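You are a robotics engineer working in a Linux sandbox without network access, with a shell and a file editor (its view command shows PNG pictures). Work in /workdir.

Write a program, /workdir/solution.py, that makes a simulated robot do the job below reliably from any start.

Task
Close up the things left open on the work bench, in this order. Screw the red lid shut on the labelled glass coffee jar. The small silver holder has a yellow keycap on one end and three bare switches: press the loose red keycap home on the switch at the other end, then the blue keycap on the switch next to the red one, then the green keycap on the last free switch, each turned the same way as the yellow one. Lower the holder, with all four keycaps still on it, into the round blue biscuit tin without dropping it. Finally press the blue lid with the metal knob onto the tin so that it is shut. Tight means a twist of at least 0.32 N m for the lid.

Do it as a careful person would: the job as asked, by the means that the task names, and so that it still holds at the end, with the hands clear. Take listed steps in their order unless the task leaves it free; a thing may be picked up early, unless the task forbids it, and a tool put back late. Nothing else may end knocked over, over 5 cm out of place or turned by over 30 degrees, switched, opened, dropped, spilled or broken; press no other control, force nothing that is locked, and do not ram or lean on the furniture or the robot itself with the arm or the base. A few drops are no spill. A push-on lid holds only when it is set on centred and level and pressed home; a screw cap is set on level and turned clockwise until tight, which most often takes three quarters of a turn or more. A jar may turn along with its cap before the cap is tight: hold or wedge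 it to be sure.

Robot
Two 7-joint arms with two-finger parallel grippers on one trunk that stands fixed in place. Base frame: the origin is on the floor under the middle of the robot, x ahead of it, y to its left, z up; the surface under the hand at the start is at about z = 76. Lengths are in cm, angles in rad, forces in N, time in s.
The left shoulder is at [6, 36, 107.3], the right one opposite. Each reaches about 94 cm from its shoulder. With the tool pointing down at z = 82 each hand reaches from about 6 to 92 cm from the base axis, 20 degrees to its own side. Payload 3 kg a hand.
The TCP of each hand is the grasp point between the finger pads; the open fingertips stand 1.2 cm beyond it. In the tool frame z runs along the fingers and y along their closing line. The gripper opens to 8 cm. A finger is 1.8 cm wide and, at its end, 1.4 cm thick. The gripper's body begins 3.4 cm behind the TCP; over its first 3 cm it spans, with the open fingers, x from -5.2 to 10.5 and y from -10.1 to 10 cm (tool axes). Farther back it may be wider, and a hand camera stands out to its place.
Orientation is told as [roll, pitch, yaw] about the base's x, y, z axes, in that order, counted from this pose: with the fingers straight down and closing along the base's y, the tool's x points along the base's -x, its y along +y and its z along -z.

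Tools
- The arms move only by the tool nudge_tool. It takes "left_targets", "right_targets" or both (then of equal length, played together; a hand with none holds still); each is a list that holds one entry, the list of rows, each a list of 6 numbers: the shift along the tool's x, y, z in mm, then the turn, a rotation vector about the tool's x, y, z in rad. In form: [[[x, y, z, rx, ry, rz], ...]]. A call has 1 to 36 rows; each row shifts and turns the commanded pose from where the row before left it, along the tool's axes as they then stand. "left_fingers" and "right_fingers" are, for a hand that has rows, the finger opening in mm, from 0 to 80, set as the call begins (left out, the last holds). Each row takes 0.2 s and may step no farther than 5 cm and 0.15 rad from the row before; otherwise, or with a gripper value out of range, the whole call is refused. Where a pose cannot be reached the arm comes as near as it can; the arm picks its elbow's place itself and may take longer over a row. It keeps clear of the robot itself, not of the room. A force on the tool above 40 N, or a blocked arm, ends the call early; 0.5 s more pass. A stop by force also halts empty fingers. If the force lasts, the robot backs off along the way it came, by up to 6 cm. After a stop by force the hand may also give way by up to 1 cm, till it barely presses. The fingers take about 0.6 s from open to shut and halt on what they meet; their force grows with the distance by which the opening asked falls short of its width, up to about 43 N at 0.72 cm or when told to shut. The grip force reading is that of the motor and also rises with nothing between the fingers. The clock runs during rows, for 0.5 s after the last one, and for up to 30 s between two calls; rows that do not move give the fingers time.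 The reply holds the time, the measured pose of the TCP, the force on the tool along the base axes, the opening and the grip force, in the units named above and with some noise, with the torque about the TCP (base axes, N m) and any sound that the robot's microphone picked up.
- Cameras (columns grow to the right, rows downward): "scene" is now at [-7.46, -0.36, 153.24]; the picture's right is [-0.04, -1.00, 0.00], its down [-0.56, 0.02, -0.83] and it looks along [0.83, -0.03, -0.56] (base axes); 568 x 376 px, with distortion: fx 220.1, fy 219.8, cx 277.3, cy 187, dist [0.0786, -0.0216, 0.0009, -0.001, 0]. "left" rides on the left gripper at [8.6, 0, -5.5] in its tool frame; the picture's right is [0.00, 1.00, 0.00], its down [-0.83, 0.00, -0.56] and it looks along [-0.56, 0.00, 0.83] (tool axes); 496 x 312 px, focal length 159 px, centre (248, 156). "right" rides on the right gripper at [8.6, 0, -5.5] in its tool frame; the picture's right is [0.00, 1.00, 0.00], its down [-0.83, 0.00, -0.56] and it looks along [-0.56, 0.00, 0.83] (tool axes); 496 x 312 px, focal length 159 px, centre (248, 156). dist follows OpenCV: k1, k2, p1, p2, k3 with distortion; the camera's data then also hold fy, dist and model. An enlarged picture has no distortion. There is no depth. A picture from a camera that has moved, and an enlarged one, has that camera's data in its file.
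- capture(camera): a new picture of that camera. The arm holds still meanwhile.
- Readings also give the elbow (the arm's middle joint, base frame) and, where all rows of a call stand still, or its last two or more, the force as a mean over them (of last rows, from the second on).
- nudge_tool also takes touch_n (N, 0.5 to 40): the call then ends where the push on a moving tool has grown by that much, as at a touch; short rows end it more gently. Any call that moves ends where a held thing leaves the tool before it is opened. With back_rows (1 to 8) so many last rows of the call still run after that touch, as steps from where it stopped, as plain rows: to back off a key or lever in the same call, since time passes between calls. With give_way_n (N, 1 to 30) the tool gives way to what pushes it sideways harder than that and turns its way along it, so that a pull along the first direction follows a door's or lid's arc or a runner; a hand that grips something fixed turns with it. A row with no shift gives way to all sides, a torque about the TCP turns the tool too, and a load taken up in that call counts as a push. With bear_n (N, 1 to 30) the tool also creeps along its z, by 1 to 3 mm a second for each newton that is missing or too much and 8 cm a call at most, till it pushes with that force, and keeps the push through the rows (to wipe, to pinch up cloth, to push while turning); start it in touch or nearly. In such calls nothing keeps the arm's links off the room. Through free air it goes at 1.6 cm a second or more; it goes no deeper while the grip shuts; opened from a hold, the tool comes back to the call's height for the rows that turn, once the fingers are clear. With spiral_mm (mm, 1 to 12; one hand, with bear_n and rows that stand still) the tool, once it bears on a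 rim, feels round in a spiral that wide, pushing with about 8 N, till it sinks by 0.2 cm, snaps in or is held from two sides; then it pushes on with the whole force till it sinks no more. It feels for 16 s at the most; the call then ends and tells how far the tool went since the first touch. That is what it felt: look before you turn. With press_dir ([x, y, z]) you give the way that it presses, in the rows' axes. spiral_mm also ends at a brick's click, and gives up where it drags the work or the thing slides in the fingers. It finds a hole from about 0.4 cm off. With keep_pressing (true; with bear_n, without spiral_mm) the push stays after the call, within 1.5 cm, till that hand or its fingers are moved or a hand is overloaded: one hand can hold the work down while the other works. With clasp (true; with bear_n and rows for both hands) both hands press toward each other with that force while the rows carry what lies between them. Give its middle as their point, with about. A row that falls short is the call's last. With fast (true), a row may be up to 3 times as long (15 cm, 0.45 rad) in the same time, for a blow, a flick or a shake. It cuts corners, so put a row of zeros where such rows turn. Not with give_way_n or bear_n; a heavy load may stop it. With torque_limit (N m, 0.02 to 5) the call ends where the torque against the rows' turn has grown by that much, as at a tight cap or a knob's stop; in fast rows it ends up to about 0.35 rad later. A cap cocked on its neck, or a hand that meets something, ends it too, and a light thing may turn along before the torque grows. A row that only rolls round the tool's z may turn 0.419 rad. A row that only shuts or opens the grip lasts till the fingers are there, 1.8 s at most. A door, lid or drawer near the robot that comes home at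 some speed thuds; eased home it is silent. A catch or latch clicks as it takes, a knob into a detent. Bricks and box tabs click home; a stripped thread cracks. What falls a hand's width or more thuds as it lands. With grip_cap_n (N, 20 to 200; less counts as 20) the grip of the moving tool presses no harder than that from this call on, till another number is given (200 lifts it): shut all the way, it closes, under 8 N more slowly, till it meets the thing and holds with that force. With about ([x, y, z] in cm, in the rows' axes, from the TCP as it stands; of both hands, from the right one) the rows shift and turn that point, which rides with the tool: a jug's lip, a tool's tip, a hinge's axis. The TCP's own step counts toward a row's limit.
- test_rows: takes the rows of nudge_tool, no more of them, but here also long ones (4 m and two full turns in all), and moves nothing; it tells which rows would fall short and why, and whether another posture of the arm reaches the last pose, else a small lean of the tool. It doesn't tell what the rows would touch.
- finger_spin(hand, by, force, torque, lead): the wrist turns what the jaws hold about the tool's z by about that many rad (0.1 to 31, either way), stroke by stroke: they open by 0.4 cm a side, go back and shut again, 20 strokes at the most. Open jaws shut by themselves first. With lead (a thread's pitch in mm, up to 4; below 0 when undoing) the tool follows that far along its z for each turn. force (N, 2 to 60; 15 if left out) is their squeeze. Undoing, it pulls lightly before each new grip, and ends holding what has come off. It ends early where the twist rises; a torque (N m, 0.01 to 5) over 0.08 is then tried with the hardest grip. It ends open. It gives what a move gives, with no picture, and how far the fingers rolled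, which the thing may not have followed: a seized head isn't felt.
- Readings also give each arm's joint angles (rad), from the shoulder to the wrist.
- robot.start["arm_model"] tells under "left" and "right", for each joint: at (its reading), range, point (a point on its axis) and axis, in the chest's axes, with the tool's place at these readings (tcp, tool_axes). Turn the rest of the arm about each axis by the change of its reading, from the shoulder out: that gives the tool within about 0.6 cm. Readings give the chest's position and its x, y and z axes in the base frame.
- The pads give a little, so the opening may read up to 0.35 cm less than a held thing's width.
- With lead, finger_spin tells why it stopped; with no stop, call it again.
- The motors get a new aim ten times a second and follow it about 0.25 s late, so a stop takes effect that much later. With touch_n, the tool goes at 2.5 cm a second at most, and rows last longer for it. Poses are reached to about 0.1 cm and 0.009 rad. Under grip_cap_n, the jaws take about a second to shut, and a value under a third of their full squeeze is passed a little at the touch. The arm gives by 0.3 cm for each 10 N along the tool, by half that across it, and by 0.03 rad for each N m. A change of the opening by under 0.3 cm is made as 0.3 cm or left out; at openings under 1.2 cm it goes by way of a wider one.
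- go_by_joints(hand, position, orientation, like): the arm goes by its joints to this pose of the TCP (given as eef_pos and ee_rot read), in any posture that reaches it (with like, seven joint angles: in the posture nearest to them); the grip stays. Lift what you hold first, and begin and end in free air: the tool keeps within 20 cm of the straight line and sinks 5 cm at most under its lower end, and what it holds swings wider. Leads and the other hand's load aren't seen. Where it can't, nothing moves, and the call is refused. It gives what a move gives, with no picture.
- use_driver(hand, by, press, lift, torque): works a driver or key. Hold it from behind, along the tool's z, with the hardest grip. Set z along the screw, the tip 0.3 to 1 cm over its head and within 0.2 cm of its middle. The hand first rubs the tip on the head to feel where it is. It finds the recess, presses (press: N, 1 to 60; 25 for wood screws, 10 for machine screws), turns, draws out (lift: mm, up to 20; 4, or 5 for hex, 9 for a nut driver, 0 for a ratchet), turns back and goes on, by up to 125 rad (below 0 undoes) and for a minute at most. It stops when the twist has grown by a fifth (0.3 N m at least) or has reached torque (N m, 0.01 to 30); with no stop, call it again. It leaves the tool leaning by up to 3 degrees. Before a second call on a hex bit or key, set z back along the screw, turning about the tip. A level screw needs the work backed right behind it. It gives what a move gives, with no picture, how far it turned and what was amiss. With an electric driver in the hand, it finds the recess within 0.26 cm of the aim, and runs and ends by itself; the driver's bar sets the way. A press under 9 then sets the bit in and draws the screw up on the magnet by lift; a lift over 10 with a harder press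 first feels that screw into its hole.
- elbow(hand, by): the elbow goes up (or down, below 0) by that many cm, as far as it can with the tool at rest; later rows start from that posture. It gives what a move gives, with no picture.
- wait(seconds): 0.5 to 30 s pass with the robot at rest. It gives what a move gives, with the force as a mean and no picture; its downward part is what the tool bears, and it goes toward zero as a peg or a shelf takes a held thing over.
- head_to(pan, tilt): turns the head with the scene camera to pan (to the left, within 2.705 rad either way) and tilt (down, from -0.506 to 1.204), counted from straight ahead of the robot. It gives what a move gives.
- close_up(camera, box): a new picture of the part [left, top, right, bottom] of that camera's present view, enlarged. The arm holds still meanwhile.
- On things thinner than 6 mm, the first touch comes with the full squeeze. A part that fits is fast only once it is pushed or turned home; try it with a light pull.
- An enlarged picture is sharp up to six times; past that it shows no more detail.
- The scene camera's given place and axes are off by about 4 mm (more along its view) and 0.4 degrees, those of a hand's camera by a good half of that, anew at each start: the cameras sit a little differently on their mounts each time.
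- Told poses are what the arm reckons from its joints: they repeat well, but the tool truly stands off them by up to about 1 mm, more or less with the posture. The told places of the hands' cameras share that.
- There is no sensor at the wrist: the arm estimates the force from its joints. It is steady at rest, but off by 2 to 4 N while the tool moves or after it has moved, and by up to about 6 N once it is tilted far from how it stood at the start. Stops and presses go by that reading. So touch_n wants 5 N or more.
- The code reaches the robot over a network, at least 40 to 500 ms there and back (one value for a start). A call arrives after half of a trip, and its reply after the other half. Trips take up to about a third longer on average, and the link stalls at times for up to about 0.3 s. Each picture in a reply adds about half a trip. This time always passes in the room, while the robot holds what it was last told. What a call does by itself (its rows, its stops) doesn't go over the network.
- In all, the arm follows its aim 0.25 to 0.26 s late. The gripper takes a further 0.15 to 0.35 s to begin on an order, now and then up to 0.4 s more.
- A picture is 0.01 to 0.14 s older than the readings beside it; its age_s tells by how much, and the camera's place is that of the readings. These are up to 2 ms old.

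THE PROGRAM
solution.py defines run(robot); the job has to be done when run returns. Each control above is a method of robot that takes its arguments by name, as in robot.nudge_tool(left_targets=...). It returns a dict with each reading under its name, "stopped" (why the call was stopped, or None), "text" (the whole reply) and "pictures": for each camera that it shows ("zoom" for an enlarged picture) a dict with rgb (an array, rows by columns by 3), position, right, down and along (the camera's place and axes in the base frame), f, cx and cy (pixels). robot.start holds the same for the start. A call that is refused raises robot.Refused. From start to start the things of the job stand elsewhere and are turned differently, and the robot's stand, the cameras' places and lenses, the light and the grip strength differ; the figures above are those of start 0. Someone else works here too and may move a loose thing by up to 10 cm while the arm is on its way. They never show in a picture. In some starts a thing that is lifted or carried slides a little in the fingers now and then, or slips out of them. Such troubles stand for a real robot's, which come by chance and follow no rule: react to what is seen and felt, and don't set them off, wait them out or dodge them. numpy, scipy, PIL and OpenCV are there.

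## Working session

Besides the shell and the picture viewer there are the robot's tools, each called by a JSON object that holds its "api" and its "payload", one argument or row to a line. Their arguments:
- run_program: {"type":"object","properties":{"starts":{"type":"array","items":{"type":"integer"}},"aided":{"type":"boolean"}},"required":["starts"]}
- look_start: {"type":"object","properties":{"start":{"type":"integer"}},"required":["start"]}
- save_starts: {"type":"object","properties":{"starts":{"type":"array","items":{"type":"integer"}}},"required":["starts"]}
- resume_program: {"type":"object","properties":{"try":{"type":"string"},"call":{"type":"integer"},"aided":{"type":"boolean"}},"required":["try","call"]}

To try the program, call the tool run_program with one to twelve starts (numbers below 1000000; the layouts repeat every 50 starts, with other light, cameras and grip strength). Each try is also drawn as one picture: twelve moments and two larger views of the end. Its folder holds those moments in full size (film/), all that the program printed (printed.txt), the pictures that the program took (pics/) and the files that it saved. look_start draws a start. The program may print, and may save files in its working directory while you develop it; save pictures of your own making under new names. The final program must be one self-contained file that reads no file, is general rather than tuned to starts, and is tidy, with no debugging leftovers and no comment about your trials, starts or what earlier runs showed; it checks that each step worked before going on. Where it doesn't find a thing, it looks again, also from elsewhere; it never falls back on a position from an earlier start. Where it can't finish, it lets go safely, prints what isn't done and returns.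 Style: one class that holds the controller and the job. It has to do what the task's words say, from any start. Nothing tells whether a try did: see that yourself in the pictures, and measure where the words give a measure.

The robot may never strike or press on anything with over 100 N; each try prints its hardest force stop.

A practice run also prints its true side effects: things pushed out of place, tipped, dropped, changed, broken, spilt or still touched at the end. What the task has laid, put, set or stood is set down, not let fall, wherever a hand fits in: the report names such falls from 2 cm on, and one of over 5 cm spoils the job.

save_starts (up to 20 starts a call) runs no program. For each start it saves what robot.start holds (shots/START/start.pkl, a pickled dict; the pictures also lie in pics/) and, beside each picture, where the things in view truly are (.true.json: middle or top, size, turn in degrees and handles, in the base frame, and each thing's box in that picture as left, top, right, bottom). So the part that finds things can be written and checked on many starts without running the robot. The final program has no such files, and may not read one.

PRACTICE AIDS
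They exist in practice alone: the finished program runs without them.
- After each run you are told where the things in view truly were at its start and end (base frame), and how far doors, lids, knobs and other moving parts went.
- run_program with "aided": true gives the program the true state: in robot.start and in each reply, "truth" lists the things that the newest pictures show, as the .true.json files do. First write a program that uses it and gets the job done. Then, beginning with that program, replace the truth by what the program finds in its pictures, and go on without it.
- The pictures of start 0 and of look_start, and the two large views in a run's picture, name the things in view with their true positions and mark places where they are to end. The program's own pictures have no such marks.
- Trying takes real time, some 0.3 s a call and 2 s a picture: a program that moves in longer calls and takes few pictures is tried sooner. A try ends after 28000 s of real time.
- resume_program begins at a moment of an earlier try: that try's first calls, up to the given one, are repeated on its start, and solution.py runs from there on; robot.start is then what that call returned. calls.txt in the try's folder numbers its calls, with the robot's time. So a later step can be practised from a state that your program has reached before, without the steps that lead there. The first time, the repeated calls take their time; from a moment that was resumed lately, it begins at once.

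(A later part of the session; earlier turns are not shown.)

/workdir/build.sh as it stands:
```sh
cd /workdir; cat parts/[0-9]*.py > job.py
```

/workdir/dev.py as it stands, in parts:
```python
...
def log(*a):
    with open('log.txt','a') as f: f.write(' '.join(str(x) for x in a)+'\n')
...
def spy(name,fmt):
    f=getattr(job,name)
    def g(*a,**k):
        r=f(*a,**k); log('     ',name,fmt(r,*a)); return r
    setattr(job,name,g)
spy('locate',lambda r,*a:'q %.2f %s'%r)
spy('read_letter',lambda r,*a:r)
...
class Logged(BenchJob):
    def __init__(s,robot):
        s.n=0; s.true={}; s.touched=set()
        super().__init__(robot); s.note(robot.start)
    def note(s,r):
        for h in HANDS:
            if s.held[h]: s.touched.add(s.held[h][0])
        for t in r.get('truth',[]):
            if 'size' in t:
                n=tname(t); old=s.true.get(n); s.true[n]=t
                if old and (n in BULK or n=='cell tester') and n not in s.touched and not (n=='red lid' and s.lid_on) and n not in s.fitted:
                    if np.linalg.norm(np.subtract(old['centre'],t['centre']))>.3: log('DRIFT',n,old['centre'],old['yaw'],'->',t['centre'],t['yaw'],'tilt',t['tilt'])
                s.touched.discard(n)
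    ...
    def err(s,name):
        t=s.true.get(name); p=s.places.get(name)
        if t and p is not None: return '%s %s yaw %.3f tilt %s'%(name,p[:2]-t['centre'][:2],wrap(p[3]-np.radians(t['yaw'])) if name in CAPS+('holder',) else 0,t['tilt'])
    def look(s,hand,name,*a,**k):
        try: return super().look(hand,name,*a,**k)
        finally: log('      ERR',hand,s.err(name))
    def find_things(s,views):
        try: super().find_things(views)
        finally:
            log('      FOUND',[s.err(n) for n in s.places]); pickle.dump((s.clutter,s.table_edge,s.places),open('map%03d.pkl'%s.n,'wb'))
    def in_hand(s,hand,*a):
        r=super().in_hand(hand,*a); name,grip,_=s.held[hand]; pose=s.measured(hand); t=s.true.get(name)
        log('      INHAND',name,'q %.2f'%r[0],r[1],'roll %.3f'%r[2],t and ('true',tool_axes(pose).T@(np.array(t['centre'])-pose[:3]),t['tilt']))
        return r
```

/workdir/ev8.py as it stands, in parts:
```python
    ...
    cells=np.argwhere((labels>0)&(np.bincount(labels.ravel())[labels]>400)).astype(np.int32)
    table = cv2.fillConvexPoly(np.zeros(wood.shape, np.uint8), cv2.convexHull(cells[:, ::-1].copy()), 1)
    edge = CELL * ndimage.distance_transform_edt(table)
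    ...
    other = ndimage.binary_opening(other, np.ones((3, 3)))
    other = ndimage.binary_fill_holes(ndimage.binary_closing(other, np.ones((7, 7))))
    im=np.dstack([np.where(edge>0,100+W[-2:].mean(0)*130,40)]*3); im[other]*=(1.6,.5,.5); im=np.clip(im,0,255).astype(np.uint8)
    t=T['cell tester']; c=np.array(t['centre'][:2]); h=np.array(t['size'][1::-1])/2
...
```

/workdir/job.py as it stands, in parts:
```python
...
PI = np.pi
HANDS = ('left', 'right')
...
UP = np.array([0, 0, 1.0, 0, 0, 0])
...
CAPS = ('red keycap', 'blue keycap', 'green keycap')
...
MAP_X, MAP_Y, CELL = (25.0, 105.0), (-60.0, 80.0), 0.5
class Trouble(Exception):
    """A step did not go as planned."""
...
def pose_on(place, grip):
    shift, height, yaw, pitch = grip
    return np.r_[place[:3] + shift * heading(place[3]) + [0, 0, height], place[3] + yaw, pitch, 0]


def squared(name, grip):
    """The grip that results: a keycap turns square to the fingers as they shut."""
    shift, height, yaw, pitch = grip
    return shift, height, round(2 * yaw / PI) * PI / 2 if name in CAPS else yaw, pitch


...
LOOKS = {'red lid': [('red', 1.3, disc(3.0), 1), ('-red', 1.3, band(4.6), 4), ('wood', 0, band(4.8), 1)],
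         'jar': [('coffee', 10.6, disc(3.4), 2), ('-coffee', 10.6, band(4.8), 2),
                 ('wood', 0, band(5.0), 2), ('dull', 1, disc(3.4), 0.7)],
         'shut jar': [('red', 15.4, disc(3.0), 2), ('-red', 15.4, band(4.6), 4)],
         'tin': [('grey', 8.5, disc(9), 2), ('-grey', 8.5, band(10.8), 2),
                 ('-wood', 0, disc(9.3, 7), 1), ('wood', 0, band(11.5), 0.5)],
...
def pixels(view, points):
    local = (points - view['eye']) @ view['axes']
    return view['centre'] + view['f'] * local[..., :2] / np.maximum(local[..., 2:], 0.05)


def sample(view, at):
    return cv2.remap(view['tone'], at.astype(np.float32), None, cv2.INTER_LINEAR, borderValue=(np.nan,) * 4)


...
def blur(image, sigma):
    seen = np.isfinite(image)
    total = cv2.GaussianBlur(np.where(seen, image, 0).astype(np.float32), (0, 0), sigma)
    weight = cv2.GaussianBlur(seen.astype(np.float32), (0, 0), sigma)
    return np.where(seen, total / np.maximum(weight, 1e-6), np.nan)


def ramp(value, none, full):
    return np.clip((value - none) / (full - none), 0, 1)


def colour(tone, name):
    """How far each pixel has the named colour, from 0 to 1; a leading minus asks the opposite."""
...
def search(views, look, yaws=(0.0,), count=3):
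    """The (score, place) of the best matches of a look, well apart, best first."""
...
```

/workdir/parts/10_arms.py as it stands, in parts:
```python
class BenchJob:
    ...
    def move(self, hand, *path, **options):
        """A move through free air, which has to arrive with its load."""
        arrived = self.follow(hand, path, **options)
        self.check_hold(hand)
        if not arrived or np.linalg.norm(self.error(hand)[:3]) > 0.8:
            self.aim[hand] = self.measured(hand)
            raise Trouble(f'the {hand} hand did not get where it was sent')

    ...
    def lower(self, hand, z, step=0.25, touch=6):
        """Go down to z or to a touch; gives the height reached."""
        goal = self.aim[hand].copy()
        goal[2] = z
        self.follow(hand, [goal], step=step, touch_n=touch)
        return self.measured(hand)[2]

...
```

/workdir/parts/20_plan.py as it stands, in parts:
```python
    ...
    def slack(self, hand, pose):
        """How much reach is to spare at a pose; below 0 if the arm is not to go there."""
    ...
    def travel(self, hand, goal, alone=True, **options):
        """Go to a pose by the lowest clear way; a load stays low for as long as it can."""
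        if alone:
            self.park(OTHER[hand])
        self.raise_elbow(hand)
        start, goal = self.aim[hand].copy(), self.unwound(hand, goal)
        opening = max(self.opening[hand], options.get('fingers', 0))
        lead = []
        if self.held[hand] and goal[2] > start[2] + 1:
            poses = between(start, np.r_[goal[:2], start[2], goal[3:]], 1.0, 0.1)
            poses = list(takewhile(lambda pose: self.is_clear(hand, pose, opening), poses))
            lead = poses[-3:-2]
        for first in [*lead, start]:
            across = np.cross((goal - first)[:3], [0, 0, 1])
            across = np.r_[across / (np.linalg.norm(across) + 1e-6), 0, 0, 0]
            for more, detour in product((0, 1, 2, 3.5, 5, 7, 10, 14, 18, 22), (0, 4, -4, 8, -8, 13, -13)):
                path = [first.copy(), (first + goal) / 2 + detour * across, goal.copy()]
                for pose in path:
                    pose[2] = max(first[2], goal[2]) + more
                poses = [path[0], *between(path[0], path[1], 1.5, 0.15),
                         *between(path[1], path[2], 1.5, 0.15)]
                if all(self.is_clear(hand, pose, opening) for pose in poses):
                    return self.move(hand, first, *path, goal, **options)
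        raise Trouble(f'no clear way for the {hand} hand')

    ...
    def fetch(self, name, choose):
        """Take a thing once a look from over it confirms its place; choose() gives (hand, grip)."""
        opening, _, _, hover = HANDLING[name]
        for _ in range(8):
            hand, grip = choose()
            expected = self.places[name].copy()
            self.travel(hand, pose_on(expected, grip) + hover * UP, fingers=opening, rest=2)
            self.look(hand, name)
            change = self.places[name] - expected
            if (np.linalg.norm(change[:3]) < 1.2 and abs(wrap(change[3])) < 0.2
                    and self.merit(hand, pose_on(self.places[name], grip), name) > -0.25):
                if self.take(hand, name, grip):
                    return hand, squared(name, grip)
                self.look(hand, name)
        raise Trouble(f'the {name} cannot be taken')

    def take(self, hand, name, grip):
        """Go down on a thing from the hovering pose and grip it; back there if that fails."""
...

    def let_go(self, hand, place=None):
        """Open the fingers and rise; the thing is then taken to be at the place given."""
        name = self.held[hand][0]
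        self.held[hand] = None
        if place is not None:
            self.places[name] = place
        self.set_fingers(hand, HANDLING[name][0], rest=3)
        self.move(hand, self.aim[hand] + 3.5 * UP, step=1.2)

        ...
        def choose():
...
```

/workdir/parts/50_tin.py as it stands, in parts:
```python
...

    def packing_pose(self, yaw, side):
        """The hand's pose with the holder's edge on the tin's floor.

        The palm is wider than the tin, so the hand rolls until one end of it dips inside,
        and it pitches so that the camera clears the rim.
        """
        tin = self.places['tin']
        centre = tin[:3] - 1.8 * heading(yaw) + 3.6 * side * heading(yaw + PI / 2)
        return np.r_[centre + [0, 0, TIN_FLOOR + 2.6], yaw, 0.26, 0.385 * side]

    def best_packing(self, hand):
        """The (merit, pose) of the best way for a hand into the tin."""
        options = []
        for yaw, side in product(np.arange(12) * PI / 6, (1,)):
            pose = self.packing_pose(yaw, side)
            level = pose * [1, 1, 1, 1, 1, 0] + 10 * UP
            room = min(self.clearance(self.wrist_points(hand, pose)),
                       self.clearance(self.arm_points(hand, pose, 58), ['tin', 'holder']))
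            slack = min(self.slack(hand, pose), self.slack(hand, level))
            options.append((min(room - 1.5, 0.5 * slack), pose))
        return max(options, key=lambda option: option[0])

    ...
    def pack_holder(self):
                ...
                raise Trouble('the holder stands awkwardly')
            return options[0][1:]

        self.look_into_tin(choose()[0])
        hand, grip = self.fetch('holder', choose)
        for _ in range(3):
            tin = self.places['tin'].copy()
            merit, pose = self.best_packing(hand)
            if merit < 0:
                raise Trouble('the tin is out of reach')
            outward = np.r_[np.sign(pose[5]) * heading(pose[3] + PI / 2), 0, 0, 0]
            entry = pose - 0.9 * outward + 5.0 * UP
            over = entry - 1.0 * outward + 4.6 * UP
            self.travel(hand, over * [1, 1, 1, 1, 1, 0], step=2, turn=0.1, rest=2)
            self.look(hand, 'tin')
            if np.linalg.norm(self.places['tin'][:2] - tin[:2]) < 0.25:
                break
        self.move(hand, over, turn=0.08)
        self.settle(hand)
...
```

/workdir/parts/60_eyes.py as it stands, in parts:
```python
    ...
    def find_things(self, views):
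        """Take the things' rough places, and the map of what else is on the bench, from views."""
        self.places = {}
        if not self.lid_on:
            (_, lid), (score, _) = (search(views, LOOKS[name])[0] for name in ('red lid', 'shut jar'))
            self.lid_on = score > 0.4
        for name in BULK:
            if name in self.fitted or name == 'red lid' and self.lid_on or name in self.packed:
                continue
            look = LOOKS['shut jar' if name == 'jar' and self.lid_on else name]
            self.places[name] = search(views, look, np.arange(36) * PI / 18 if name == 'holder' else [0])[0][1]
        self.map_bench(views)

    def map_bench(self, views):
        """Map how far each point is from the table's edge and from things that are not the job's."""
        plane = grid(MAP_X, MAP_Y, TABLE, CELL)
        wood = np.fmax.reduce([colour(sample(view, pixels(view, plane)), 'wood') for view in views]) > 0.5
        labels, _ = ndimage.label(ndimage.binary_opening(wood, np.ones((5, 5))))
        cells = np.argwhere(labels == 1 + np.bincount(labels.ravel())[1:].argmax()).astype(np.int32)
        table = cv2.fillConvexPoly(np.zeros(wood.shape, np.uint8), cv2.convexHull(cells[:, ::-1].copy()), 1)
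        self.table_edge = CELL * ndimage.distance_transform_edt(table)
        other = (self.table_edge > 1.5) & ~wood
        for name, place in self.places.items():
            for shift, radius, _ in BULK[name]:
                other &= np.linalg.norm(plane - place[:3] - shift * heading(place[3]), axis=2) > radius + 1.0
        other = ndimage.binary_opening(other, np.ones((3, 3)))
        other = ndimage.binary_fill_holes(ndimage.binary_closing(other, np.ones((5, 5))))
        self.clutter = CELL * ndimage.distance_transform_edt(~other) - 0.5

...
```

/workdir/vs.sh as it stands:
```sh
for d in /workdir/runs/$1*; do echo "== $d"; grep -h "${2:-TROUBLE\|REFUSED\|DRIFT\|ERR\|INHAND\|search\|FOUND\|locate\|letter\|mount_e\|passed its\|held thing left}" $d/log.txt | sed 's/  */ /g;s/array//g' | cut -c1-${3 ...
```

View /tmp/m.png

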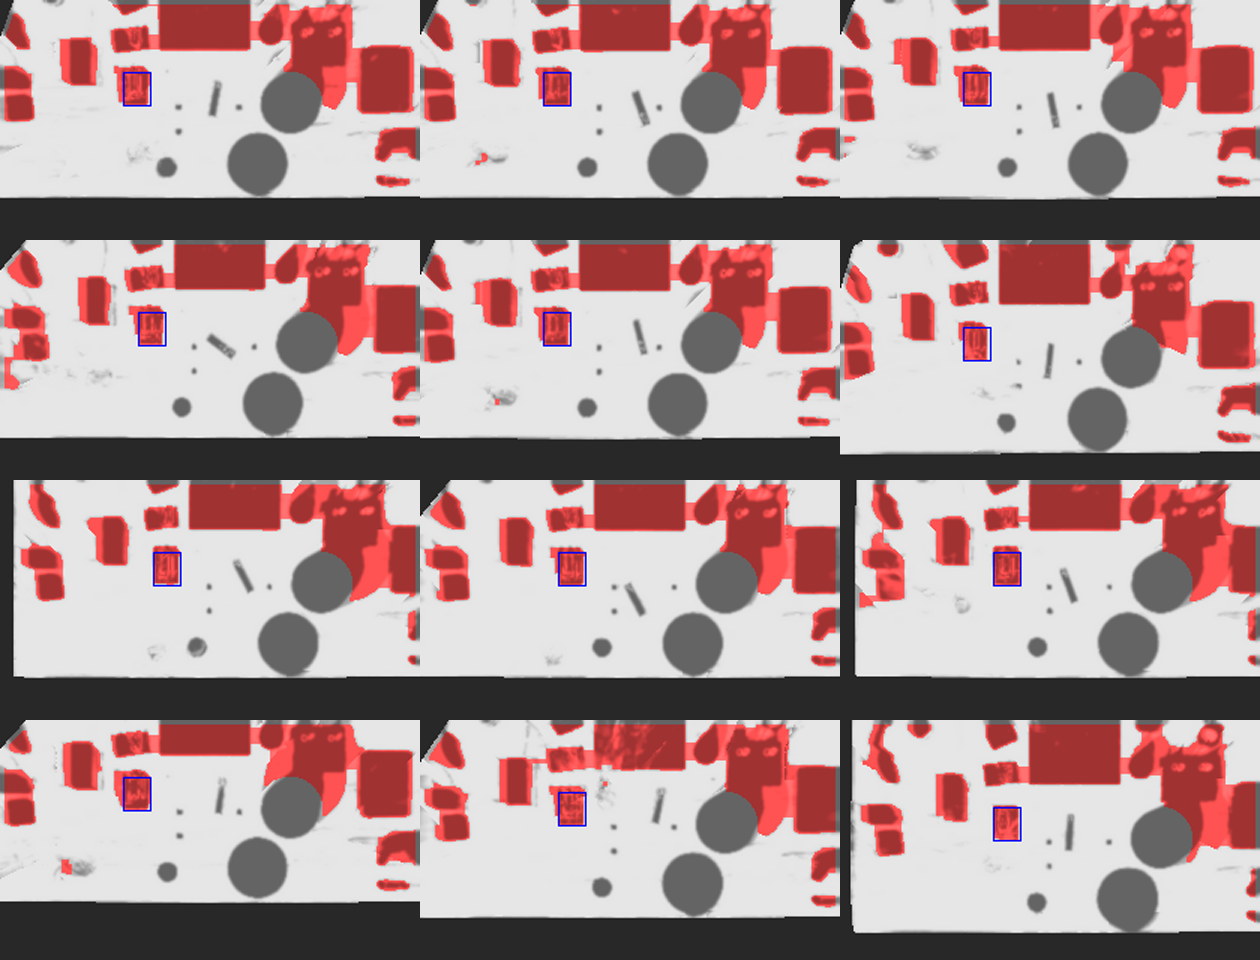

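```bash
cd /workdir && cat > ed.py <<'E'
def rep(f,a,b,n=1):
    p='/workdir/parts/'+f if not f.startswith('/') else f
    import glob
    p=glob.glob(p+'*')[0]; s=open(p).read()
    assert s.count(a)>=1,(f,a[:60])
    assert n!=1 or s.count(a)==1,('many',f,a[:60])
    open(p,'w').write(s.replace(a,b))
def cut(f,a,b,new):
    import glob
    p=glob.glob('/workdir/parts/'+f+'*')[0]; s=open(p).read()
    i=s.index(a); j=s.index(b,i) if b else len(s)
    open(p,'w').write(s[:i]+new+s[j:])
E
python3 - <<'E'
from ed import *
cut('60',"        wood = np.fmax.reduce(","        table = cv2.fillConvexPoly","""        seen = [blur(colour(sample(view, pixels(view, plane)), 'wood'), 0.8) for view in views]
        wood = np.sort(np.nan_to_num(seen), axis=0)[-2:].mean(axis=0) > 0.7
        cells = np.argwhere(large_parts(ndimage.binary_opening(wood, np.ones((5, 5))), 400)).astype(np.int32)
""")
rep('60',"""ndimage.binary_closing(other, np.ones((5, 5))))
        self.clutter = CELL * ndimage.distance_transform_edt(~other) - 0.5""","""ndimage.binary_closing(other, np.ones((7, 7))))
        self.clutter = CELL * ndimage.distance_transform_edt(~large_parts(other, 30)) - 0.4""")
rep('05',"def ramp(","""def large_parts(mask, least):
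    labels, _ = ndimage.label(mask)
    return mask & (np.bincount(labels.ravel())[labels] >= least)


def ramp(""")
rep('60',"""            (_, lid), (score, _) = (search(views, LOOKS[name])[0] for name in ('red lid', 'shut jar'))
            self.lid_on = score > 0.4
""","""            loose, on = (search(views, LOOKS[name])[0][0] for name in ('red lid', 'shut jar'))
            self.lid_on = on > max(loose, 0.45)
""")
rep('20',"""                for pose in path:
                    pose[2] = max(first[2], goal[2]) + more
""","""                for pose in path:
                    heights = np.arange(max(first[2], goal[2]) + more, pose[2], -1.0)
                    pose[2] = next((z for z in heights if self.slack(hand, np.r_[pose[:2], z, pose[3:]]) > -1), pose[2])
""")
rep('20',"""        for _ in range(8):
            hand, grip = choose()""","""        for count in range(10):
            hand, grip = choose()""")
rep('20',"""                if self.take(hand, name, grip):
                    return hand, squared(name, grip)
                self.look(hand, name)
""","""                if self.take(hand, name, grip):
                    if name not in CAPS or count > 5 or self.sits_firmly(hand):
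                        return hand, squared(name, grip)
                    self.put_back(hand)
                self.look(hand, name)
""")
rep('20',"""    def let_go(""","""    def sits_firmly(self, hand):
        \"\"\"A pinched keycap stays in the fingers once it has tilted flat against one pad.\"\"\"
        quality, offset, roll = self.in_hand(hand, 1.8, (0, 1, 2, 5))
        return quality > 0.5 and abs(roll) > 0.05

    def put_back(self, hand):
        _, grip, place = self.held[hand]
        self.lower(hand, pose_on(place, grip)[2] - 0.1, step=0.15)
        self.let_go(hand, place)

    def let_go(""")
rep('20',"""        self.move(hand, self.aim[hand] + 3.5 * UP, step=1.2)""","""        self.move(hand, self.aim[hand] + 4.0 * UP, step=1.2, rest=1)""")
rep('50',"""        for yaw, side in product(np.arange(12) * PI / 6, (1,)):
            pose = self.packing_pose(yaw, side)""","""        for yaw in np.arange(24) * PI / 12:
            pose = self.packing_pose(yaw)""")
rep('50',"def packing_pose(self, yaw, side):","def packing_pose(self, yaw):")
rep('50',"3.6 * side * heading","3.6 * heading")
rep('50',"0.385 * side]","0.385]")
rep('50',"np.sign(pose[5]) * heading","heading")
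rep('50',"            if merit < 0:\n                raise Trouble('the tin is out of reach')","            if merit < -0.7:\n                raise Trouble('the tin is out of reach')")
rep('/workdir/dev.py',"""        finally: log('      ERR',hand,s.err(name))""","""        finally:
            log('      ERR',hand,s.err(name))
            if name in s.true and s.true[name]['tilt']<2:
                e=s.places[name][:2]-s.true[name]['centre'][:2]
                if np.linalg.norm(e)<.3: s.bias[hand]=(s.bias[hand]+np.r_[e,0])/2""")
rep('/workdir/dev.py',"s.n=0; s.true={};","s.n=0; s.bias={h:np.zeros(3) for h in HANDS}; s.true={};")
rep('/workdir/dev.py',"(np.array(t['centre'])-pose[:3]),t['tilt'])","(np.array(t['centre'])+s.bias[hand]-pose[:3]),t['tilt'])")
rep('/workdir/dev.py',"if np.linalg.norm(np.subtract(old['centre'],t['centre']))>.3","if np.linalg.norm(np.subtract(old['centre'],t['centre']))>.8")
rep('/workdir/dev.py',"log('      ERR',hand","log('      ERR',hand")
rep('/workdir/dev.py',"spy('locate',lambda r,*a:'q %.2f %s'%r)","spy('locate',lambda r,*a:'Q %.2f %s'%r)")
E
sed -i 's/locate\\|/locate Q\\|/' vs.sh; sh build.sh; python3 -c "import dev"
```

```text
(no output)
```

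{"api": "run_program", "payload": {
  "starts": [0,5,10,11,14,15],
  "aided": true
}}

```text
start 0: the program ran to its end; ended at 513 s after 297 calls; force stops 0; side effects: none; picture: runs/034_start0/film.png
truly, at the start (base frame, cm): coffee jar middle [53.9, 33.1, 84.1], turned 173.0 degrees; keycap holder middle [71.3, 8.0, 77.0], turned -10.0 degrees; biscuit tin middle [70.0, -17.0, 80.2], turned -90.0 degrees; lid middle [49.0, 24.0, 77.3], turned -90.0 degrees; lid middle [50.5, -6.0, 77.7], turned -90.0 degrees; blue keycap middle [61.0, 20.0, 76.5], turned 0.0 degrees; spare direction pad middle [58.1, -47.1, 80.3], slid to -0.0 (shut 0.0, open 0.2); spare blue thumb stick middle [57.2, -49.0, 81.1], turned to 0.0 degrees (shut 0.0, open 22.0); green keycap middle [69.0, 0.0, 76.5], turned 0.0 degrees; spare back bumper middle [60.5, -48.0, 79.8], slid to -0.0 (shut 0.0, open 0.1); red keycap middle [69.0, 20.0, 76.5], turned 0.0 degrees; game controller middle [55.9, -52.0, 78.2], turned -90.0 degrees; spare orange thumb stick middle [57.2, -54.7, 81.1], turned to 0.0 degrees (shut 0.0, open 22.0); test button middle [75.0, 36.2, 78.1], slid to -0.0 (shut 0.0, open 0.2); cell tester middle [75.0, 34.0, 77.8], turned -90.0 degrees; yellow keycap middle [75.1, 7.3, 78.5], turned -10.0 degrees
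truly, at the end (base frame, cm): coffee jar middle [54.0, 33.3, 84.1], turned 138.0 degrees; keycap holder middle [72.2, -13.7, 77.4], turned 136.0 degrees; biscuit tin middle [69.8, -17.3, 80.2], turned -89.0 degrees; lid middle [54.0, 33.3, 91.3], turned 26.0 degrees; cross screwdriver middle [45.0, -55.0, 77.5], turned -90.0 degrees; game controller middle [55.9, -52.0, 78.2], turned -90.0 degrees
truly, parts that move: spare direction pad slides from 0 (shut) to 2 (open) mm: -0 at the start, -0 to -0 on the way, -0 at the end; spare blue thumb stick turns from 0 (shut) to 22 (open) degrees: 0 at the start, 0 to 0 on the way, 0 at the end; spare back bumper slides from 0 (shut) to 1 (open) mm: -0 at the start, -0 to -0 on the way, -0 at the end; spare orange thumb stick turns from 0 (shut) to 22 (open) degrees: 0 at the start, 0 to 0 on the way, 0 at the end; test button slides from 0 (shut) to 2 (open) mm: -0 at the start, -0 to -0 on the way, -0 at the end; spare next bumper slides from 0 (shut) to 1 (open) mm: -0 at the start, -0 to -0 on the way, -0 at the end; charger switch turns from 10 (shut) to -10 (open) degrees: 10 at the start, 10 to 10 on the way, 10 at the end; kitchen scale tare button slides from 0 (shut) to 2 (open) mm: -0 at the start, -0 to -0 on the way, -0 at the end

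start 5: the program ran to its end; ended at 501 s after 242 calls; force stops 0; side effects: none; picture: runs/034_start5/film.png
truly, at the start (base frame, cm): coffee jar middle [55.4, 28.8, 84.1], turned 157.0 degrees; keycap holder middle [63.9, 9.9, 77.0], turned 173.0 degrees; biscuit tin middle [65.0, -17.0, 80.2], turned -90.0 degrees; lid middle [44.0, 24.0, 77.3], turned -90.0 degrees; blue keycap middle [56.0, 20.0, 76.5], turned 0.0 degrees; red keycap middle [64.0, 20.0, 76.5], turned 0.0 degrees; yellow keycap middle [60.0, 10.4, 78.5], turned 173.0 degrees; test button middle [70.0, 36.2, 78.1], slid to -0.0 (shut 0.0, open 0.2); cell tester middle [70.0, 34.0, 77.8], turned -90.0 degrees; lid middle [45.5, -6.0, 77.7], turned -90.0 degrees; green keycap middle [64.0, 0.0, 76.5], turned 0.0 degrees; controller dock middle [84.0, -26.0, 78.1], turned -90.0 degrees; spare direction pad middle [53.1, -47.1, 80.3], slid to -0.0 (shut 0.0, open 0.2); charger switch middle [72.0, 46.6, 78.9], turned to 10.0 degrees (shut 10.0, open -10.0); spare back bumper middle [55.5, -48.0, 79.8], slid to -0.0 (shut 0.0, open 0.1); notebook middle [93.8, -19.1, 127.6], turned -93.0 degrees
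truly, at the end (base frame, cm): coffee jar middle [55.7, 32.0, 84.1], turned 119.0 degrees; keycap holder middle [63.9, 9.9, 77.0], turned 173.0 degrees; biscuit tin middle [65.0, -17.0, 80.2], turned -90.0 degrees; lid middle [55.7, 32.0, 91.3], turned 51.0 degrees; spare blue thumb stick middle [52.2, -48.9, 81.1], turned to 0.0 degrees (shut 0.0, open 22.0); spare direction pad middle [53.1, -47.1, 80.3], slid to -0.0 (shut 0.0, open 0.2); spare orange thumb stick middle [52.2, -54.6, 81.1], turned to 0.0 degrees (shut 0.0, open 22.0); cross screwdriver middle [40.0, -55.0, 77.5], turned -90.0 degrees; game controller middle [50.9, -52.0, 78.2], turned -90.0 degrees; blue keycap middle [56.0, 20.0, 76.5], turned 0.0 degrees; test button middle [70.0, 36.2, 78.1], slid to -0.0 (shut 0.0, open 0.2); charger switch middle [72.0, 46.6, 78.9], turned to 10.0 degrees (shut 10.0, open -10.0)
truly, parts that move: test button slides from 0 (shut) to 2 (open) mm: -0 at the start, -0 to -0 on the way, -0 at the end; spare direction pad slides from 0 (shut) to 2 (open) mm: -0 at the start, -0 to -0 on the way, -0 at the end; charger switch turns from 10 (shut) to -10 (open) degrees: 10 at the start, 10 to 10 on the way, 10 at the end; spare back bumper slides from 0 (shut) to 1 (open) mm: -0 at the start, -0 to -0 on the way, -0 at the end; spare blue thumb stick turns from 0 (shut) to 22 (open) degrees: 0 at the start, 0 to 0 on the way, 0 at the end; spare orange thumb stick turns from 0 (shut) to 22 (open) degrees: 0 at the start, 0 to 0 on the way, 0 at the end; spare brake trigger slides from 0 (shut) to 4 (open) mm: -0 at the start, -0 to -0 on the way, -0 at the end; spare next bumper slides from 0 (shut) to 1 (open) mm: -0 at the start, -0 to -0 on the way, -0 at the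 end
trouble: the red keycap does not snap on
trouble: the red keycap is out of reach
trouble: the red keycap is out of reach
trouble: the red keycap is out of reach
not done: fitting the red keycap
not done: fitting the blue keycap
not done: fitting the green keycap
not done: lowering the holder into the tin
not done: shutting the tin
not done: standing the jar back

start 10: the program ran to its end; ended at 567 s after 300 calls; force stops 0; side effects: none; picture: runs/034_start10/film.png
truly, at the start (base frame, cm): coffee jar middle [56.2, 50.8, 84.1], turned 13.0 degrees; keycap holder middle [78.6, 6.4, 77.0], turned -8.0 degrees; biscuit tin middle [75.0, -17.0, 80.2], turned -90.0 degrees; lid middle [55.5, -6.0, 77.7], turned -90.0 degrees; lid middle [54.0, 24.0, 77.3], turned -90.0 degrees; blue keycap middle [66.0, 20.0, 76.5], turned 0.0 degrees; spare direction pad middle [63.1, -47.1, 80.3], slid to -0.0 (shut 0.0, open 0.2); cell tester middle [80.0, 34.0, 77.8], turned -90.0 degrees; microfibre cloth middle [100.9, 37.4, 127.0], its own corners [[87.4, 54.3, 122.8], [87.9, 22.1, 122.3], [116.2, 21.2, 127.4], [116.4, 53.5, 127.3]], 94% lying open; spare blue thumb stick middle [62.2, -48.9, 81.1], turned to 0.0 degrees (shut 0.0, open 22.0); red keycap middle [74.0, 20.0, 76.5], turned 0.0 degrees; charger switch middle [82.0, 46.6, 78.9], turned to 10.0 degrees (shut 10.0, open -10.0)
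truly, at the end (base frame, cm): coffee jar middle [55.9, 49.3, 84.1], turned -23.0 degrees; keycap holder middle [72.7, -20.3, 77.4], turned -45.0 degrees; biscuit tin middle [75.4, -16.7, 80.2], turned -90.0 degrees; lid middle [55.9, 49.3, 91.3], turned 78.0 degrees; cross screwdriver middle [50.0, -55.0, 77.5], turned -90.0 degrees; spare orange thumb stick middle [62.2, -54.6, 81.1], turned to 0.0 degrees (shut 0.0, open 22.0); game controller middle [60.9, -52.0, 78.2], turned -90.0 degrees
truly, parts that move: spare direction pad slides from 0 (shut) to 2 (open) mm: -0 at the start, -0 to -0 on the way, -0 at the end; spare blue thumb stick turns from 0 (shut) to 22 (open) degrees: 0 at the start, 0 to 0 on the way, 0 at the end; charger switch turns from 10 (shut) to -10 (open) degrees: 10 at the start, 10 to 10 on the way, 10 at the end; spare orange thumb stick turns from 0 (shut) to 22 (open) degrees: 0 at the start, 0 to 0 on the way, 0 at the end; test button slides from 0 (shut) to 2 (open) mm: -0 at the start, -0 to -0 on the way, -0 at the end; kitchen scale tare button slides from 0 (shut) to 2 (open) mm: -0 at the start, -0 to -0 on the way, -0 at the end; tester bay spring slides from 0 (shut) to 3 (open) mm: -0 at the start, -0 to -0 on the way, -0 at the end; spare back bumper slides from 0 (shut) to 1 (open) mm: -0 at the start, -0 to -0 on the way, -0 at the end
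trouble: the green keycap slipped

start 11: the program ran to its end; ended at 506 s after 267 calls; force stops 0; side effects: none; picture: runs/034_start11/film.png
truly, at the start (base frame, cm): coffee jar middle [78.0, 17.3, 84.1], turned 147.0 degrees; keycap holder middle [75.4, 0.4, 77.0], turned -12.0 degrees; biscuit tin middle [70.0, -22.0, 80.2], turned -90.0 degrees; lid middle [49.0, 19.0, 77.3], turned -90.0 degrees; blue keycap middle [61.0, 15.0, 76.5], turned 0.0 degrees; red keycap middle [69.0, 15.0, 76.5], turned 0.0 degrees; cell tester middle [75.0, 29.0, 77.8], turned -90.0 degrees; lid middle [50.5, -11.0, 77.7], turned -90.0 degrees; charger switch middle [77.0, 41.6, 78.9], turned to 10.0 degrees (shut 10.0, open -10.0)
truly, at the end (base frame, cm): coffee jar middle [78.0, 18.8, 84.1], turned 116.0 degrees; keycap holder middle [73.4, -19.6, 77.4], turned 120.0 degrees; biscuit tin middle [69.8, -22.3, 80.2], turned -90.0 degrees; cross screwdriver middle [45.0, -60.0, 77.5], turned -90.0 degrees; game controller middle [55.9, -57.0, 78.2], turned -90.0 degrees
truly, parts that move: charger switch turns from 10 (shut) to -10 (open) degrees: 10 at the start, 10 to 10 on the way, 10 at the end; spare blue thumb stick turns from 0 (shut) to 22 (open) degrees: 0 at the start, 0 to 0 on the way, 0 at the end; spare direction pad slides from 0 (shut) to 2 (open) mm: -0 at the start, -0 to -0 on the way, -0 at the end; spare orange thumb stick turns from 0 (shut) to 22 (open) degrees: 0 at the start, 0 to 0 on the way, 0 at the end; test button slides from 0 (shut) to 2 (open) mm: -0 at the start, -0 to -0 on the way, -0 at the end; spare back bumper slides from 0 (shut) to 1 (open) mm: -0 at the start, -0 to -0 on the way, -0 at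 the end; tester bay spring slides from 0 (shut) to 3 (open) mm: -0 at the start, -0 to -0 on the way, -0 at the end; charger bay two spring slides from 0 (shut) to 3 (open) mm: -0 at the start, -0 to -0 on the way, -0 at the end

start 14: the program ran to its end; ended at 500 s after 247 calls; force stops 0; side effects: none; picture: runs/034_start14/film.png
truly, at the start (base frame, cm): coffee jar middle [78.8, 21.4, 84.1], turned 106.0 degrees; keycap holder middle [71.7, 7.4, 77.0], turned -153.0 degrees; biscuit tin middle [70.0, -17.0, 80.2], turned -90.0 degrees; lid middle [49.0, 24.0, 77.3], turned -90.0 degrees; blue keycap middle [61.0, 20.0, 76.5], turned 0.0 degrees; red keycap middle [69.0, 20.0, 76.5], turned 0.0 degrees; test button middle [75.0, 36.2, 78.1], slid to -0.0 (shut 0.0, open 0.2); cell tester middle [75.0, 34.0, 77.8], turned -90.0 degrees; yellow keycap middle [68.2, 5.6, 78.5], turned -153.0 degrees; lid middle [50.5, -6.0, 77.7], turned -90.0 degrees; charger switch middle [77.0, 46.6, 78.9], turned to 10.0 degrees (shut 10.0, open -10.0); green keycap middle [69.0, 0.0, 76.5], turned 0.0 degrees; microfibre cloth middle [95.9, 37.4, 127.0], its own corners [[82.4, 54.3, 122.8], [82.9, 22.1, 122.3], [111.2, 21.2, 127.4], [111.4, 53.5, 127.3]], 94% lying open; notebook middle [98.8, -19.1, 127.6], turned -93.0 degrees; spare direction pad middle [58.1, -47.1, 80.3], slid to -0.0 (shut 0.0, open 0.2); rechargeable cell middle [91.6, 31.0, 76.9], turned 7.0 degrees
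truly, at the end (base frame, cm): coffee jar middle [79.0, 21.3, 84.1], turned 69.0 degrees; keycap holder middle [73.0, -14.5, 77.4], turned -59.0 degrees; biscuit tin middle [69.6, -17.2, 80.2], turned -90.0 degrees; cross screwdriver middle [45.0, -55.0, 77.5], turned -90.0 degrees; game controller middle [55.9, -52.0, 78.2], turned -90.0 degrees
truly, parts that move: test button slides from 0 (shut) to 2 (open) mm: -0 at the start, -0 to -0 on the way, -0 at the end; charger switch turns from 10 (shut) to -10 (open) degrees: 10 at the start, 10 to 10 on the way, 10 at the end; spare direction pad slides from 0 (shut) to 2 (open) mm: -0 at the start, -0 to -0 on the way, -0 at the end; spare blue thumb stick turns from 0 (shut) to 22 (open) degrees: 0 at the start, 0 to 0 on the way, 0 at the end; spare orange thumb stick turns from 0 (shut) to 22 (open) degrees: 0 at the start, 0 to 0 on the way, 0 at the end; spare back bumper slides from 0 (shut) to 1 (open) mm: -0 at the start, -0 to -0 on the way, -0 at the end; kitchen scale tare button slides from 0 (shut) to 2 (open) mm: -0 at the start, -0 to -0 on the way, -0 at the end; spare next bumper slides from 0 (shut) to 1 (open) mm: -0 at the start, -0 to -0 on the way, -0 at the end

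start 15: the program ran to its end; ended at 557 s after 309 calls; force stops 0; side effects: none; picture: runs/034_start15/film.png
truly, at the start (base frame, cm): coffee jar middle [58.5, 22.2, 84.1], turned 102.0 degrees; keycap holder middle [72.9, 2.5, 77.0], turned -7.0 degrees; biscuit tin middle [70.0, -22.0, 80.2], turned -90.0 degrees; spare direction pad middle [58.1, -52.1, 80.3], slid to -0.0 (shut 0.0, open 0.2); spare blue thumb stick middle [57.2, -54.0, 81.1], turned to 0.0 degrees (shut 0.0, open 22.0); lid middle [49.0, 19.0, 77.3], turned -90.0 degrees; blue keycap middle [61.0, 15.0, 76.5], turned 0.0 degrees; spare orange thumb stick middle [57.2, -59.7, 81.1], turned to 0.0 degrees (shut 0.0, open 22.0); game controller middle [55.9, -57.0, 78.2], turned -90.0 degrees; lid middle [50.5, -11.0, 77.7], turned -90.0 degrees; notebook middle [98.8, -24.1, 127.6], turned -93.0 degrees; kitchen scale tare button middle [68.4, -57.5, 77.9], slid to -0.0 (shut 0.0, open 0.2); red keycap middle [69.0, 15.0, 76.5], turned 0.0 degrees; kitchen scale middle [77.0, -52.0, 76.9], turned -90.0 degrees
truly, at the end (base frame, cm): coffee jar middle [58.4, 22.2, 84.1], turned 69.0 degrees; keycap holder middle [73.2, -19.2, 77.4], turned 121.0 degrees; biscuit tin middle [70.0, -22.0, 80.2], turned -90.0 degrees; lid middle [58.4, 22.2, 91.3], turned 64.0 degrees; cross screwdriver middle [45.0, -60.0, 77.5], turned -90.0 degrees; game controller middle [55.9, -57.0, 78.2], turned -90.0 degrees
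truly, parts that move: spare direction pad slides from 0 (shut) to 2 (open) mm: -0 at the start, -0 to -0 on the way, -0 at the end; spare blue thumb stick turns from 0 (shut) to 22 (open) degrees: 0 at the start, 0 to 0 on the way, 0 at the end; spare orange thumb stick turns from 0 (shut) to 22 (open) degrees: 0 at the start, 0 to 0 on the way, 0 at the end; kitchen scale tare button slides from 0 (shut) to 2 (open) mm: -0 at the start, -0 to -0 on the way, -0 at the end; test button slides from 0 (shut) to 2 (open) mm: -0 at the start, -0 to -0 on the way, -0 at the end; charger switch turns from 10 (shut) to -10 (open) degrees: 10 at the start, 10 to 10 on the way, 10 at the end; spare back bumper slides from 0 (shut) to 1 (open) mm: -0 at the start, -0 to -0 on the way, -0 at the end; tester bay spring slides from 0 (shut) to 3 (open) mm: -0 at the start, -0 to -0 on the way, -0 at the end
```

```bash
cd /workdir; sh vs.sh 034 'TROUBLE\|REFUSED\|DRIFT\|INHAND\|passed its\|held thing left' 150 40; grep -h "FOUND" runs/034_start5/log.txt | tail -1; grep -n "search" runs/034_start5/log.txt | grep "red keycap"
```

```text
== /workdir/runs/034_start0
 INHAND red lid q 1.00 [-0.02 0.01 -0.15] roll 0.000 ('true', ([-0.05, 0. , 0.66]), 0)
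 INHAND red keycap q 0.86 [-0.24 0.16 -0.02] roll 0.033 ('true', ([-0.32, 0.08, 0.76]), 1)
 INHAND red keycap q 0.81 [-0.04 0.16 0.03] roll -0.020 ('true', ([-0.12, 0.13, 0.73]), 1)
 INHAND red keycap q 0.73 [ 0.01 0.16 -0. ] roll -0.110 ('true', ([0.04, 0.11, 0.7 ]), 7)
 INHAND red keycap q 0.74 [ 0.07 0.17 -0.02] roll -0.115 ('true', ([0.05, 0.09, 0.75]), 7)
 INHAND blue keycap q 0.73 [ 0.06 0.19 -0.07] roll -0.095 ('true', ([-0.01, 0.1 , 0.73]), 6)
 INHAND blue keycap q 0.74 [-0.02 0.16 -0.02] roll -0.103 ('true', ([0.05, 0.05, 0.64]), 6)
 INHAND green keycap q 0.94 [-0.21 -0.07 0.13] roll 0.153 ('true', ([-0.07, -0.16, 0.77]), 9)
 INHAND green keycap q 0.49 [0.36 0.26 0.06] roll 0.122 ('true', ([ 0.31, -0.15, 0.94]), 7)
 INHAND green keycap q 0.90 [ 0.01 -0.14 -0.1 ] roll 0.167 ('true', ([ 0.08, -0.12, 0.64]), 10)
 INHAND green keycap q 0.71 [-0.23 -0.21 -0.01] roll 0.174 ('true', ([-0.13, -0.23, 0.55]), 10)
== /workdir/runs/034_start10
 INHAND red lid q 1.00 [0.28 0. 0.02] roll 0.000 ('true', ([ 0.22, -0.03, 0.76]), 0)
 INHAND red keycap q 0.97 [-0.04 0.05 0.18] roll -0.096 ('true', ([ 0.01, -0. , 0.75]), 6)
 INHAND red keycap q 0.97 [-0.06 0.01 0.14] roll -0.101 ('true', ([-0. , -0. , 0.81]), 6)
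 INHAND blue keycap q 0.88 [0.02 0.09 0.01] roll -0.133 ('true', ([0.04, 0.08, 0.61]), 8)
 INHAND blue keycap q 0.94 [-0.11 0.06 0.12] roll -0.133 ('true', ([0.11, 0.05, 0.69]), 8)
 INHAND green keycap q 0.94 [-0.2 0.09 0.24] roll 0.097 ('true', ([0.04, 0.06, 0.77]), 6)
199 371.9 l travel<set_down<relocate [63.77 5.99 78.86 -1.39 0.01 -0. ] F [1.6, -1.0, 0.0] Tz -0.2 g 1.26 0.0 ([64.3, 6.1, 76.5], 0) ['stopped in row 
TROUBLE the green keycap slipped
 INHAND green keycap q 1.00 [-0.12 0.04 -0. ] roll 0.127 ('true', ([-0.01, -0.08, 0.65]), 7)
 INHAND green keycap q 1.00 [-0.24 -0.05 0.1 ] roll 0.124 ('true', ([-0.05, -0.13, 0.59]), 7)
== /workdir/runs/034_start11
 INHAND red lid q 0.85 [-0.01 -0.01 -0.07] roll 0.000 ('true', ([-0.03, 0. , 0.66]), 0)
 INHAND red keycap q 1.00 [ 0.16 0.13 -0.12] roll 0.118 ('true', ([0.1 , 0.06, 0.71]), 7)
 INHAND red keycap q 1.00 [ 0.07 0.13 -0.09] roll 0.120 ('true', ([0.02, 0.08, 0.63]), 7)
 INHAND blue keycap q 0.72 [-0.04 0.15 -0.11] roll -0.175 ('true', ([-0.03, 0.11, 0.64]), 10)
 INHAND blue keycap q 0.71 [-0.09 0.16 -0.08] roll -0.177 ('true', ([-0.07, 0.16, 0.59]), 10)
 INHAND green keycap q 1.00 [-0.09 -0.03 0.06] roll -0.096 ('true', ([0.04, 0.02, 0.7 ]), 6)
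 INHAND green keycap q 0.97 [ 0.08 -0.1 -0.06] roll -0.060 ('true', ([ 0.01, -0.01, 0.7 ]), 4)
 INHAND green keycap q 0.97 [-0.14 -0.12 0.02] roll -0.056 ('true', ([-0.05, -0.03, 0.65]), 4)
== /workdir/runs/034_start14
 INHAND red lid q 0.71 [ 0.04 -0.02 -0. ] roll 0.000 ('true', ([0.04, 0.02, 0.67]), 0)
 INHAND red keycap q 0.76 [ 0.11 -0.16 -0.19] roll 0.168 ('true', ([-0.03, -0.13, 0.54]), 11)
 INHAND red keycap q 0.97 [ 0.05 0.15 -0.19] roll 0.185 ('true', ([0.01, 0.07, 0.55]), 11)
 INHAND blue keycap q 0.91 [-0.02 -0.05 -0.08] roll 0.183 ('true', ([-0.01, -0.14, 0.6 ]), 11)
 INHAND blue keycap q 0.91 [-0.09 0.13 -0.02] roll 0.192 ('true', ([0. , 0.04, 0.66]), 11)
 INHAND green keycap q 1.00 [-0.03 -0.04 -0.1 ] roll -0.212 ('true', ([0. , 0.1 , 0.61]), 12)
 INHAND green keycap q 1.00 [-0.05 0.02 -0.09] roll -0.134 ('true', ([-0.16, 0.07, 0.74]), 8)
 INHAND green keycap q 0.79 [-0.22 0.21 0.12] roll -0.122 ('true', ([-0.07, 0.15, 0.72]), 8)
== /workdir/runs/034_start15
 INHAND red lid q 0.98 [-0. -0.11 0.14] roll 0.000 ('true', ([ 0.05, -0.1 , 0.71]), 1)
 INHAND red keycap q 0.97 [-0.03 0.08 0.09] roll -0.041 ('true', ([-0.01, 0.05, 0.66]), 2)
 INHAND red keycap q 0.90 [-0.05 0.13 0.03] roll -0.132 ('true', ([-0.04, 0.06, 0.65]), 8)
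 INHAND red keycap q 0.94 [-0.02 0.11 0.02] roll -0.140 ('true', ([0.02, 0.1 , 0.61]), 7)
 INHAND blue keycap q 1.00 [0.04 0.08 0.04] roll -0.005 ('true', ([0.06, 0.06, 0.75]), 0)
 INHAND blue keycap q 0.97 [-0.07 0.05 -0.06] roll -0.146 ('true', ([0.03, 0.11, 0.58]), 8)
 INHAND blue keycap q 0.91 [-0.22 0.13 -0.01] roll -0.137 ('true', ([-0.03, 0.11, 0.59]), 8)
208 382.9 l pinch_keycap<take<fetch [69.17 -4.99 78.17 -1.57 0. -0. ] F [-2.4, 0.4, 1.5] Tz 0.02 g 1.41 0.1 ['stopped in row 5 (left hand): the held t
 INHAND green keycap q 1.00 [-0.26 0.07 0.21] roll -0.113 ('true', ([0.01, 0.17, 0.65]), 7)
 INHAND green keycap q 0.72 [-0.02 0.18 -0.05] roll 0.083 ('true', ([-0.05, 0.03, 0.66]), 5)
 INHAND green keycap q 0.72 [-0.23 -0.18 0.12] roll 0.079 ('true', ([-0.12, -0.08, 0.64]), 5)
== /workdir/runs/034_start5
 INHAND red lid q 1.00 [ 0.04 -0.07 0.1 ] roll 0.000 ('true', ([ 0.1 , -0.08, 0.73]), 1)
 INHAND red keycap q 1.00 [-0.13 0.02 0.08] roll 0.048 ('true', ([ 0. , -0.06, 0.64]), 4)
 INHAND red keycap q 1.00 [-0.03 0.01 0.05] roll 0.112 ('true', ([ 0.02, -0.03, 0.65]), 7)
 INHAND red keycap q 0.97 [0.03 0.11 0.17] roll 0.173 ('true', ([ 0.17, -0.03, 0.71]), 10)
TROUBLE the red keycap does not snap on
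TROUBLE the red keycap is out of reach
      FOUND ['jar [0.05 0.  ] yaw 0.000 tilt 0', 'tin [0.5 0. ] yaw 0.000 tilt 0', 'blue lid [-0.5  0. ] yaw 0.000 tilt 0', 'holder [-0.15  0.1 ] yaw -0.052 tilt 0', 'red keycap [26.75 66.1 ] yaw -3.037 tilt 0', 'blue keycap [0. 0.] yaw 0.000 tilt 0', 'green keycap [-0.25  0.  ] yaw 0.000 tilt 0']
36:      search ['red keycap']0.84 [64. 20.  0.] 0.26 [77.5 76.   0. ] 0.20 [60.75 68.    0.  ]
234:      search ['red keycap']0.45 [95.   75.75  0.  ] 0.38 [103.75  71.75   0.  ] 0.22 [68.75  9.    0.  ]
274:      search ['red keycap']0.44 [94.75 75.5   0.  ] 0.36 [103.5   71.75   0.  ] 0.23 [68.75  9.    0.  ]
314:      search ['red keycap']0.43 [94.75 75.5   0.  ] 0.40 [103.75  71.75   0.  ] 0.23 [77.5 76.   0. ]
```

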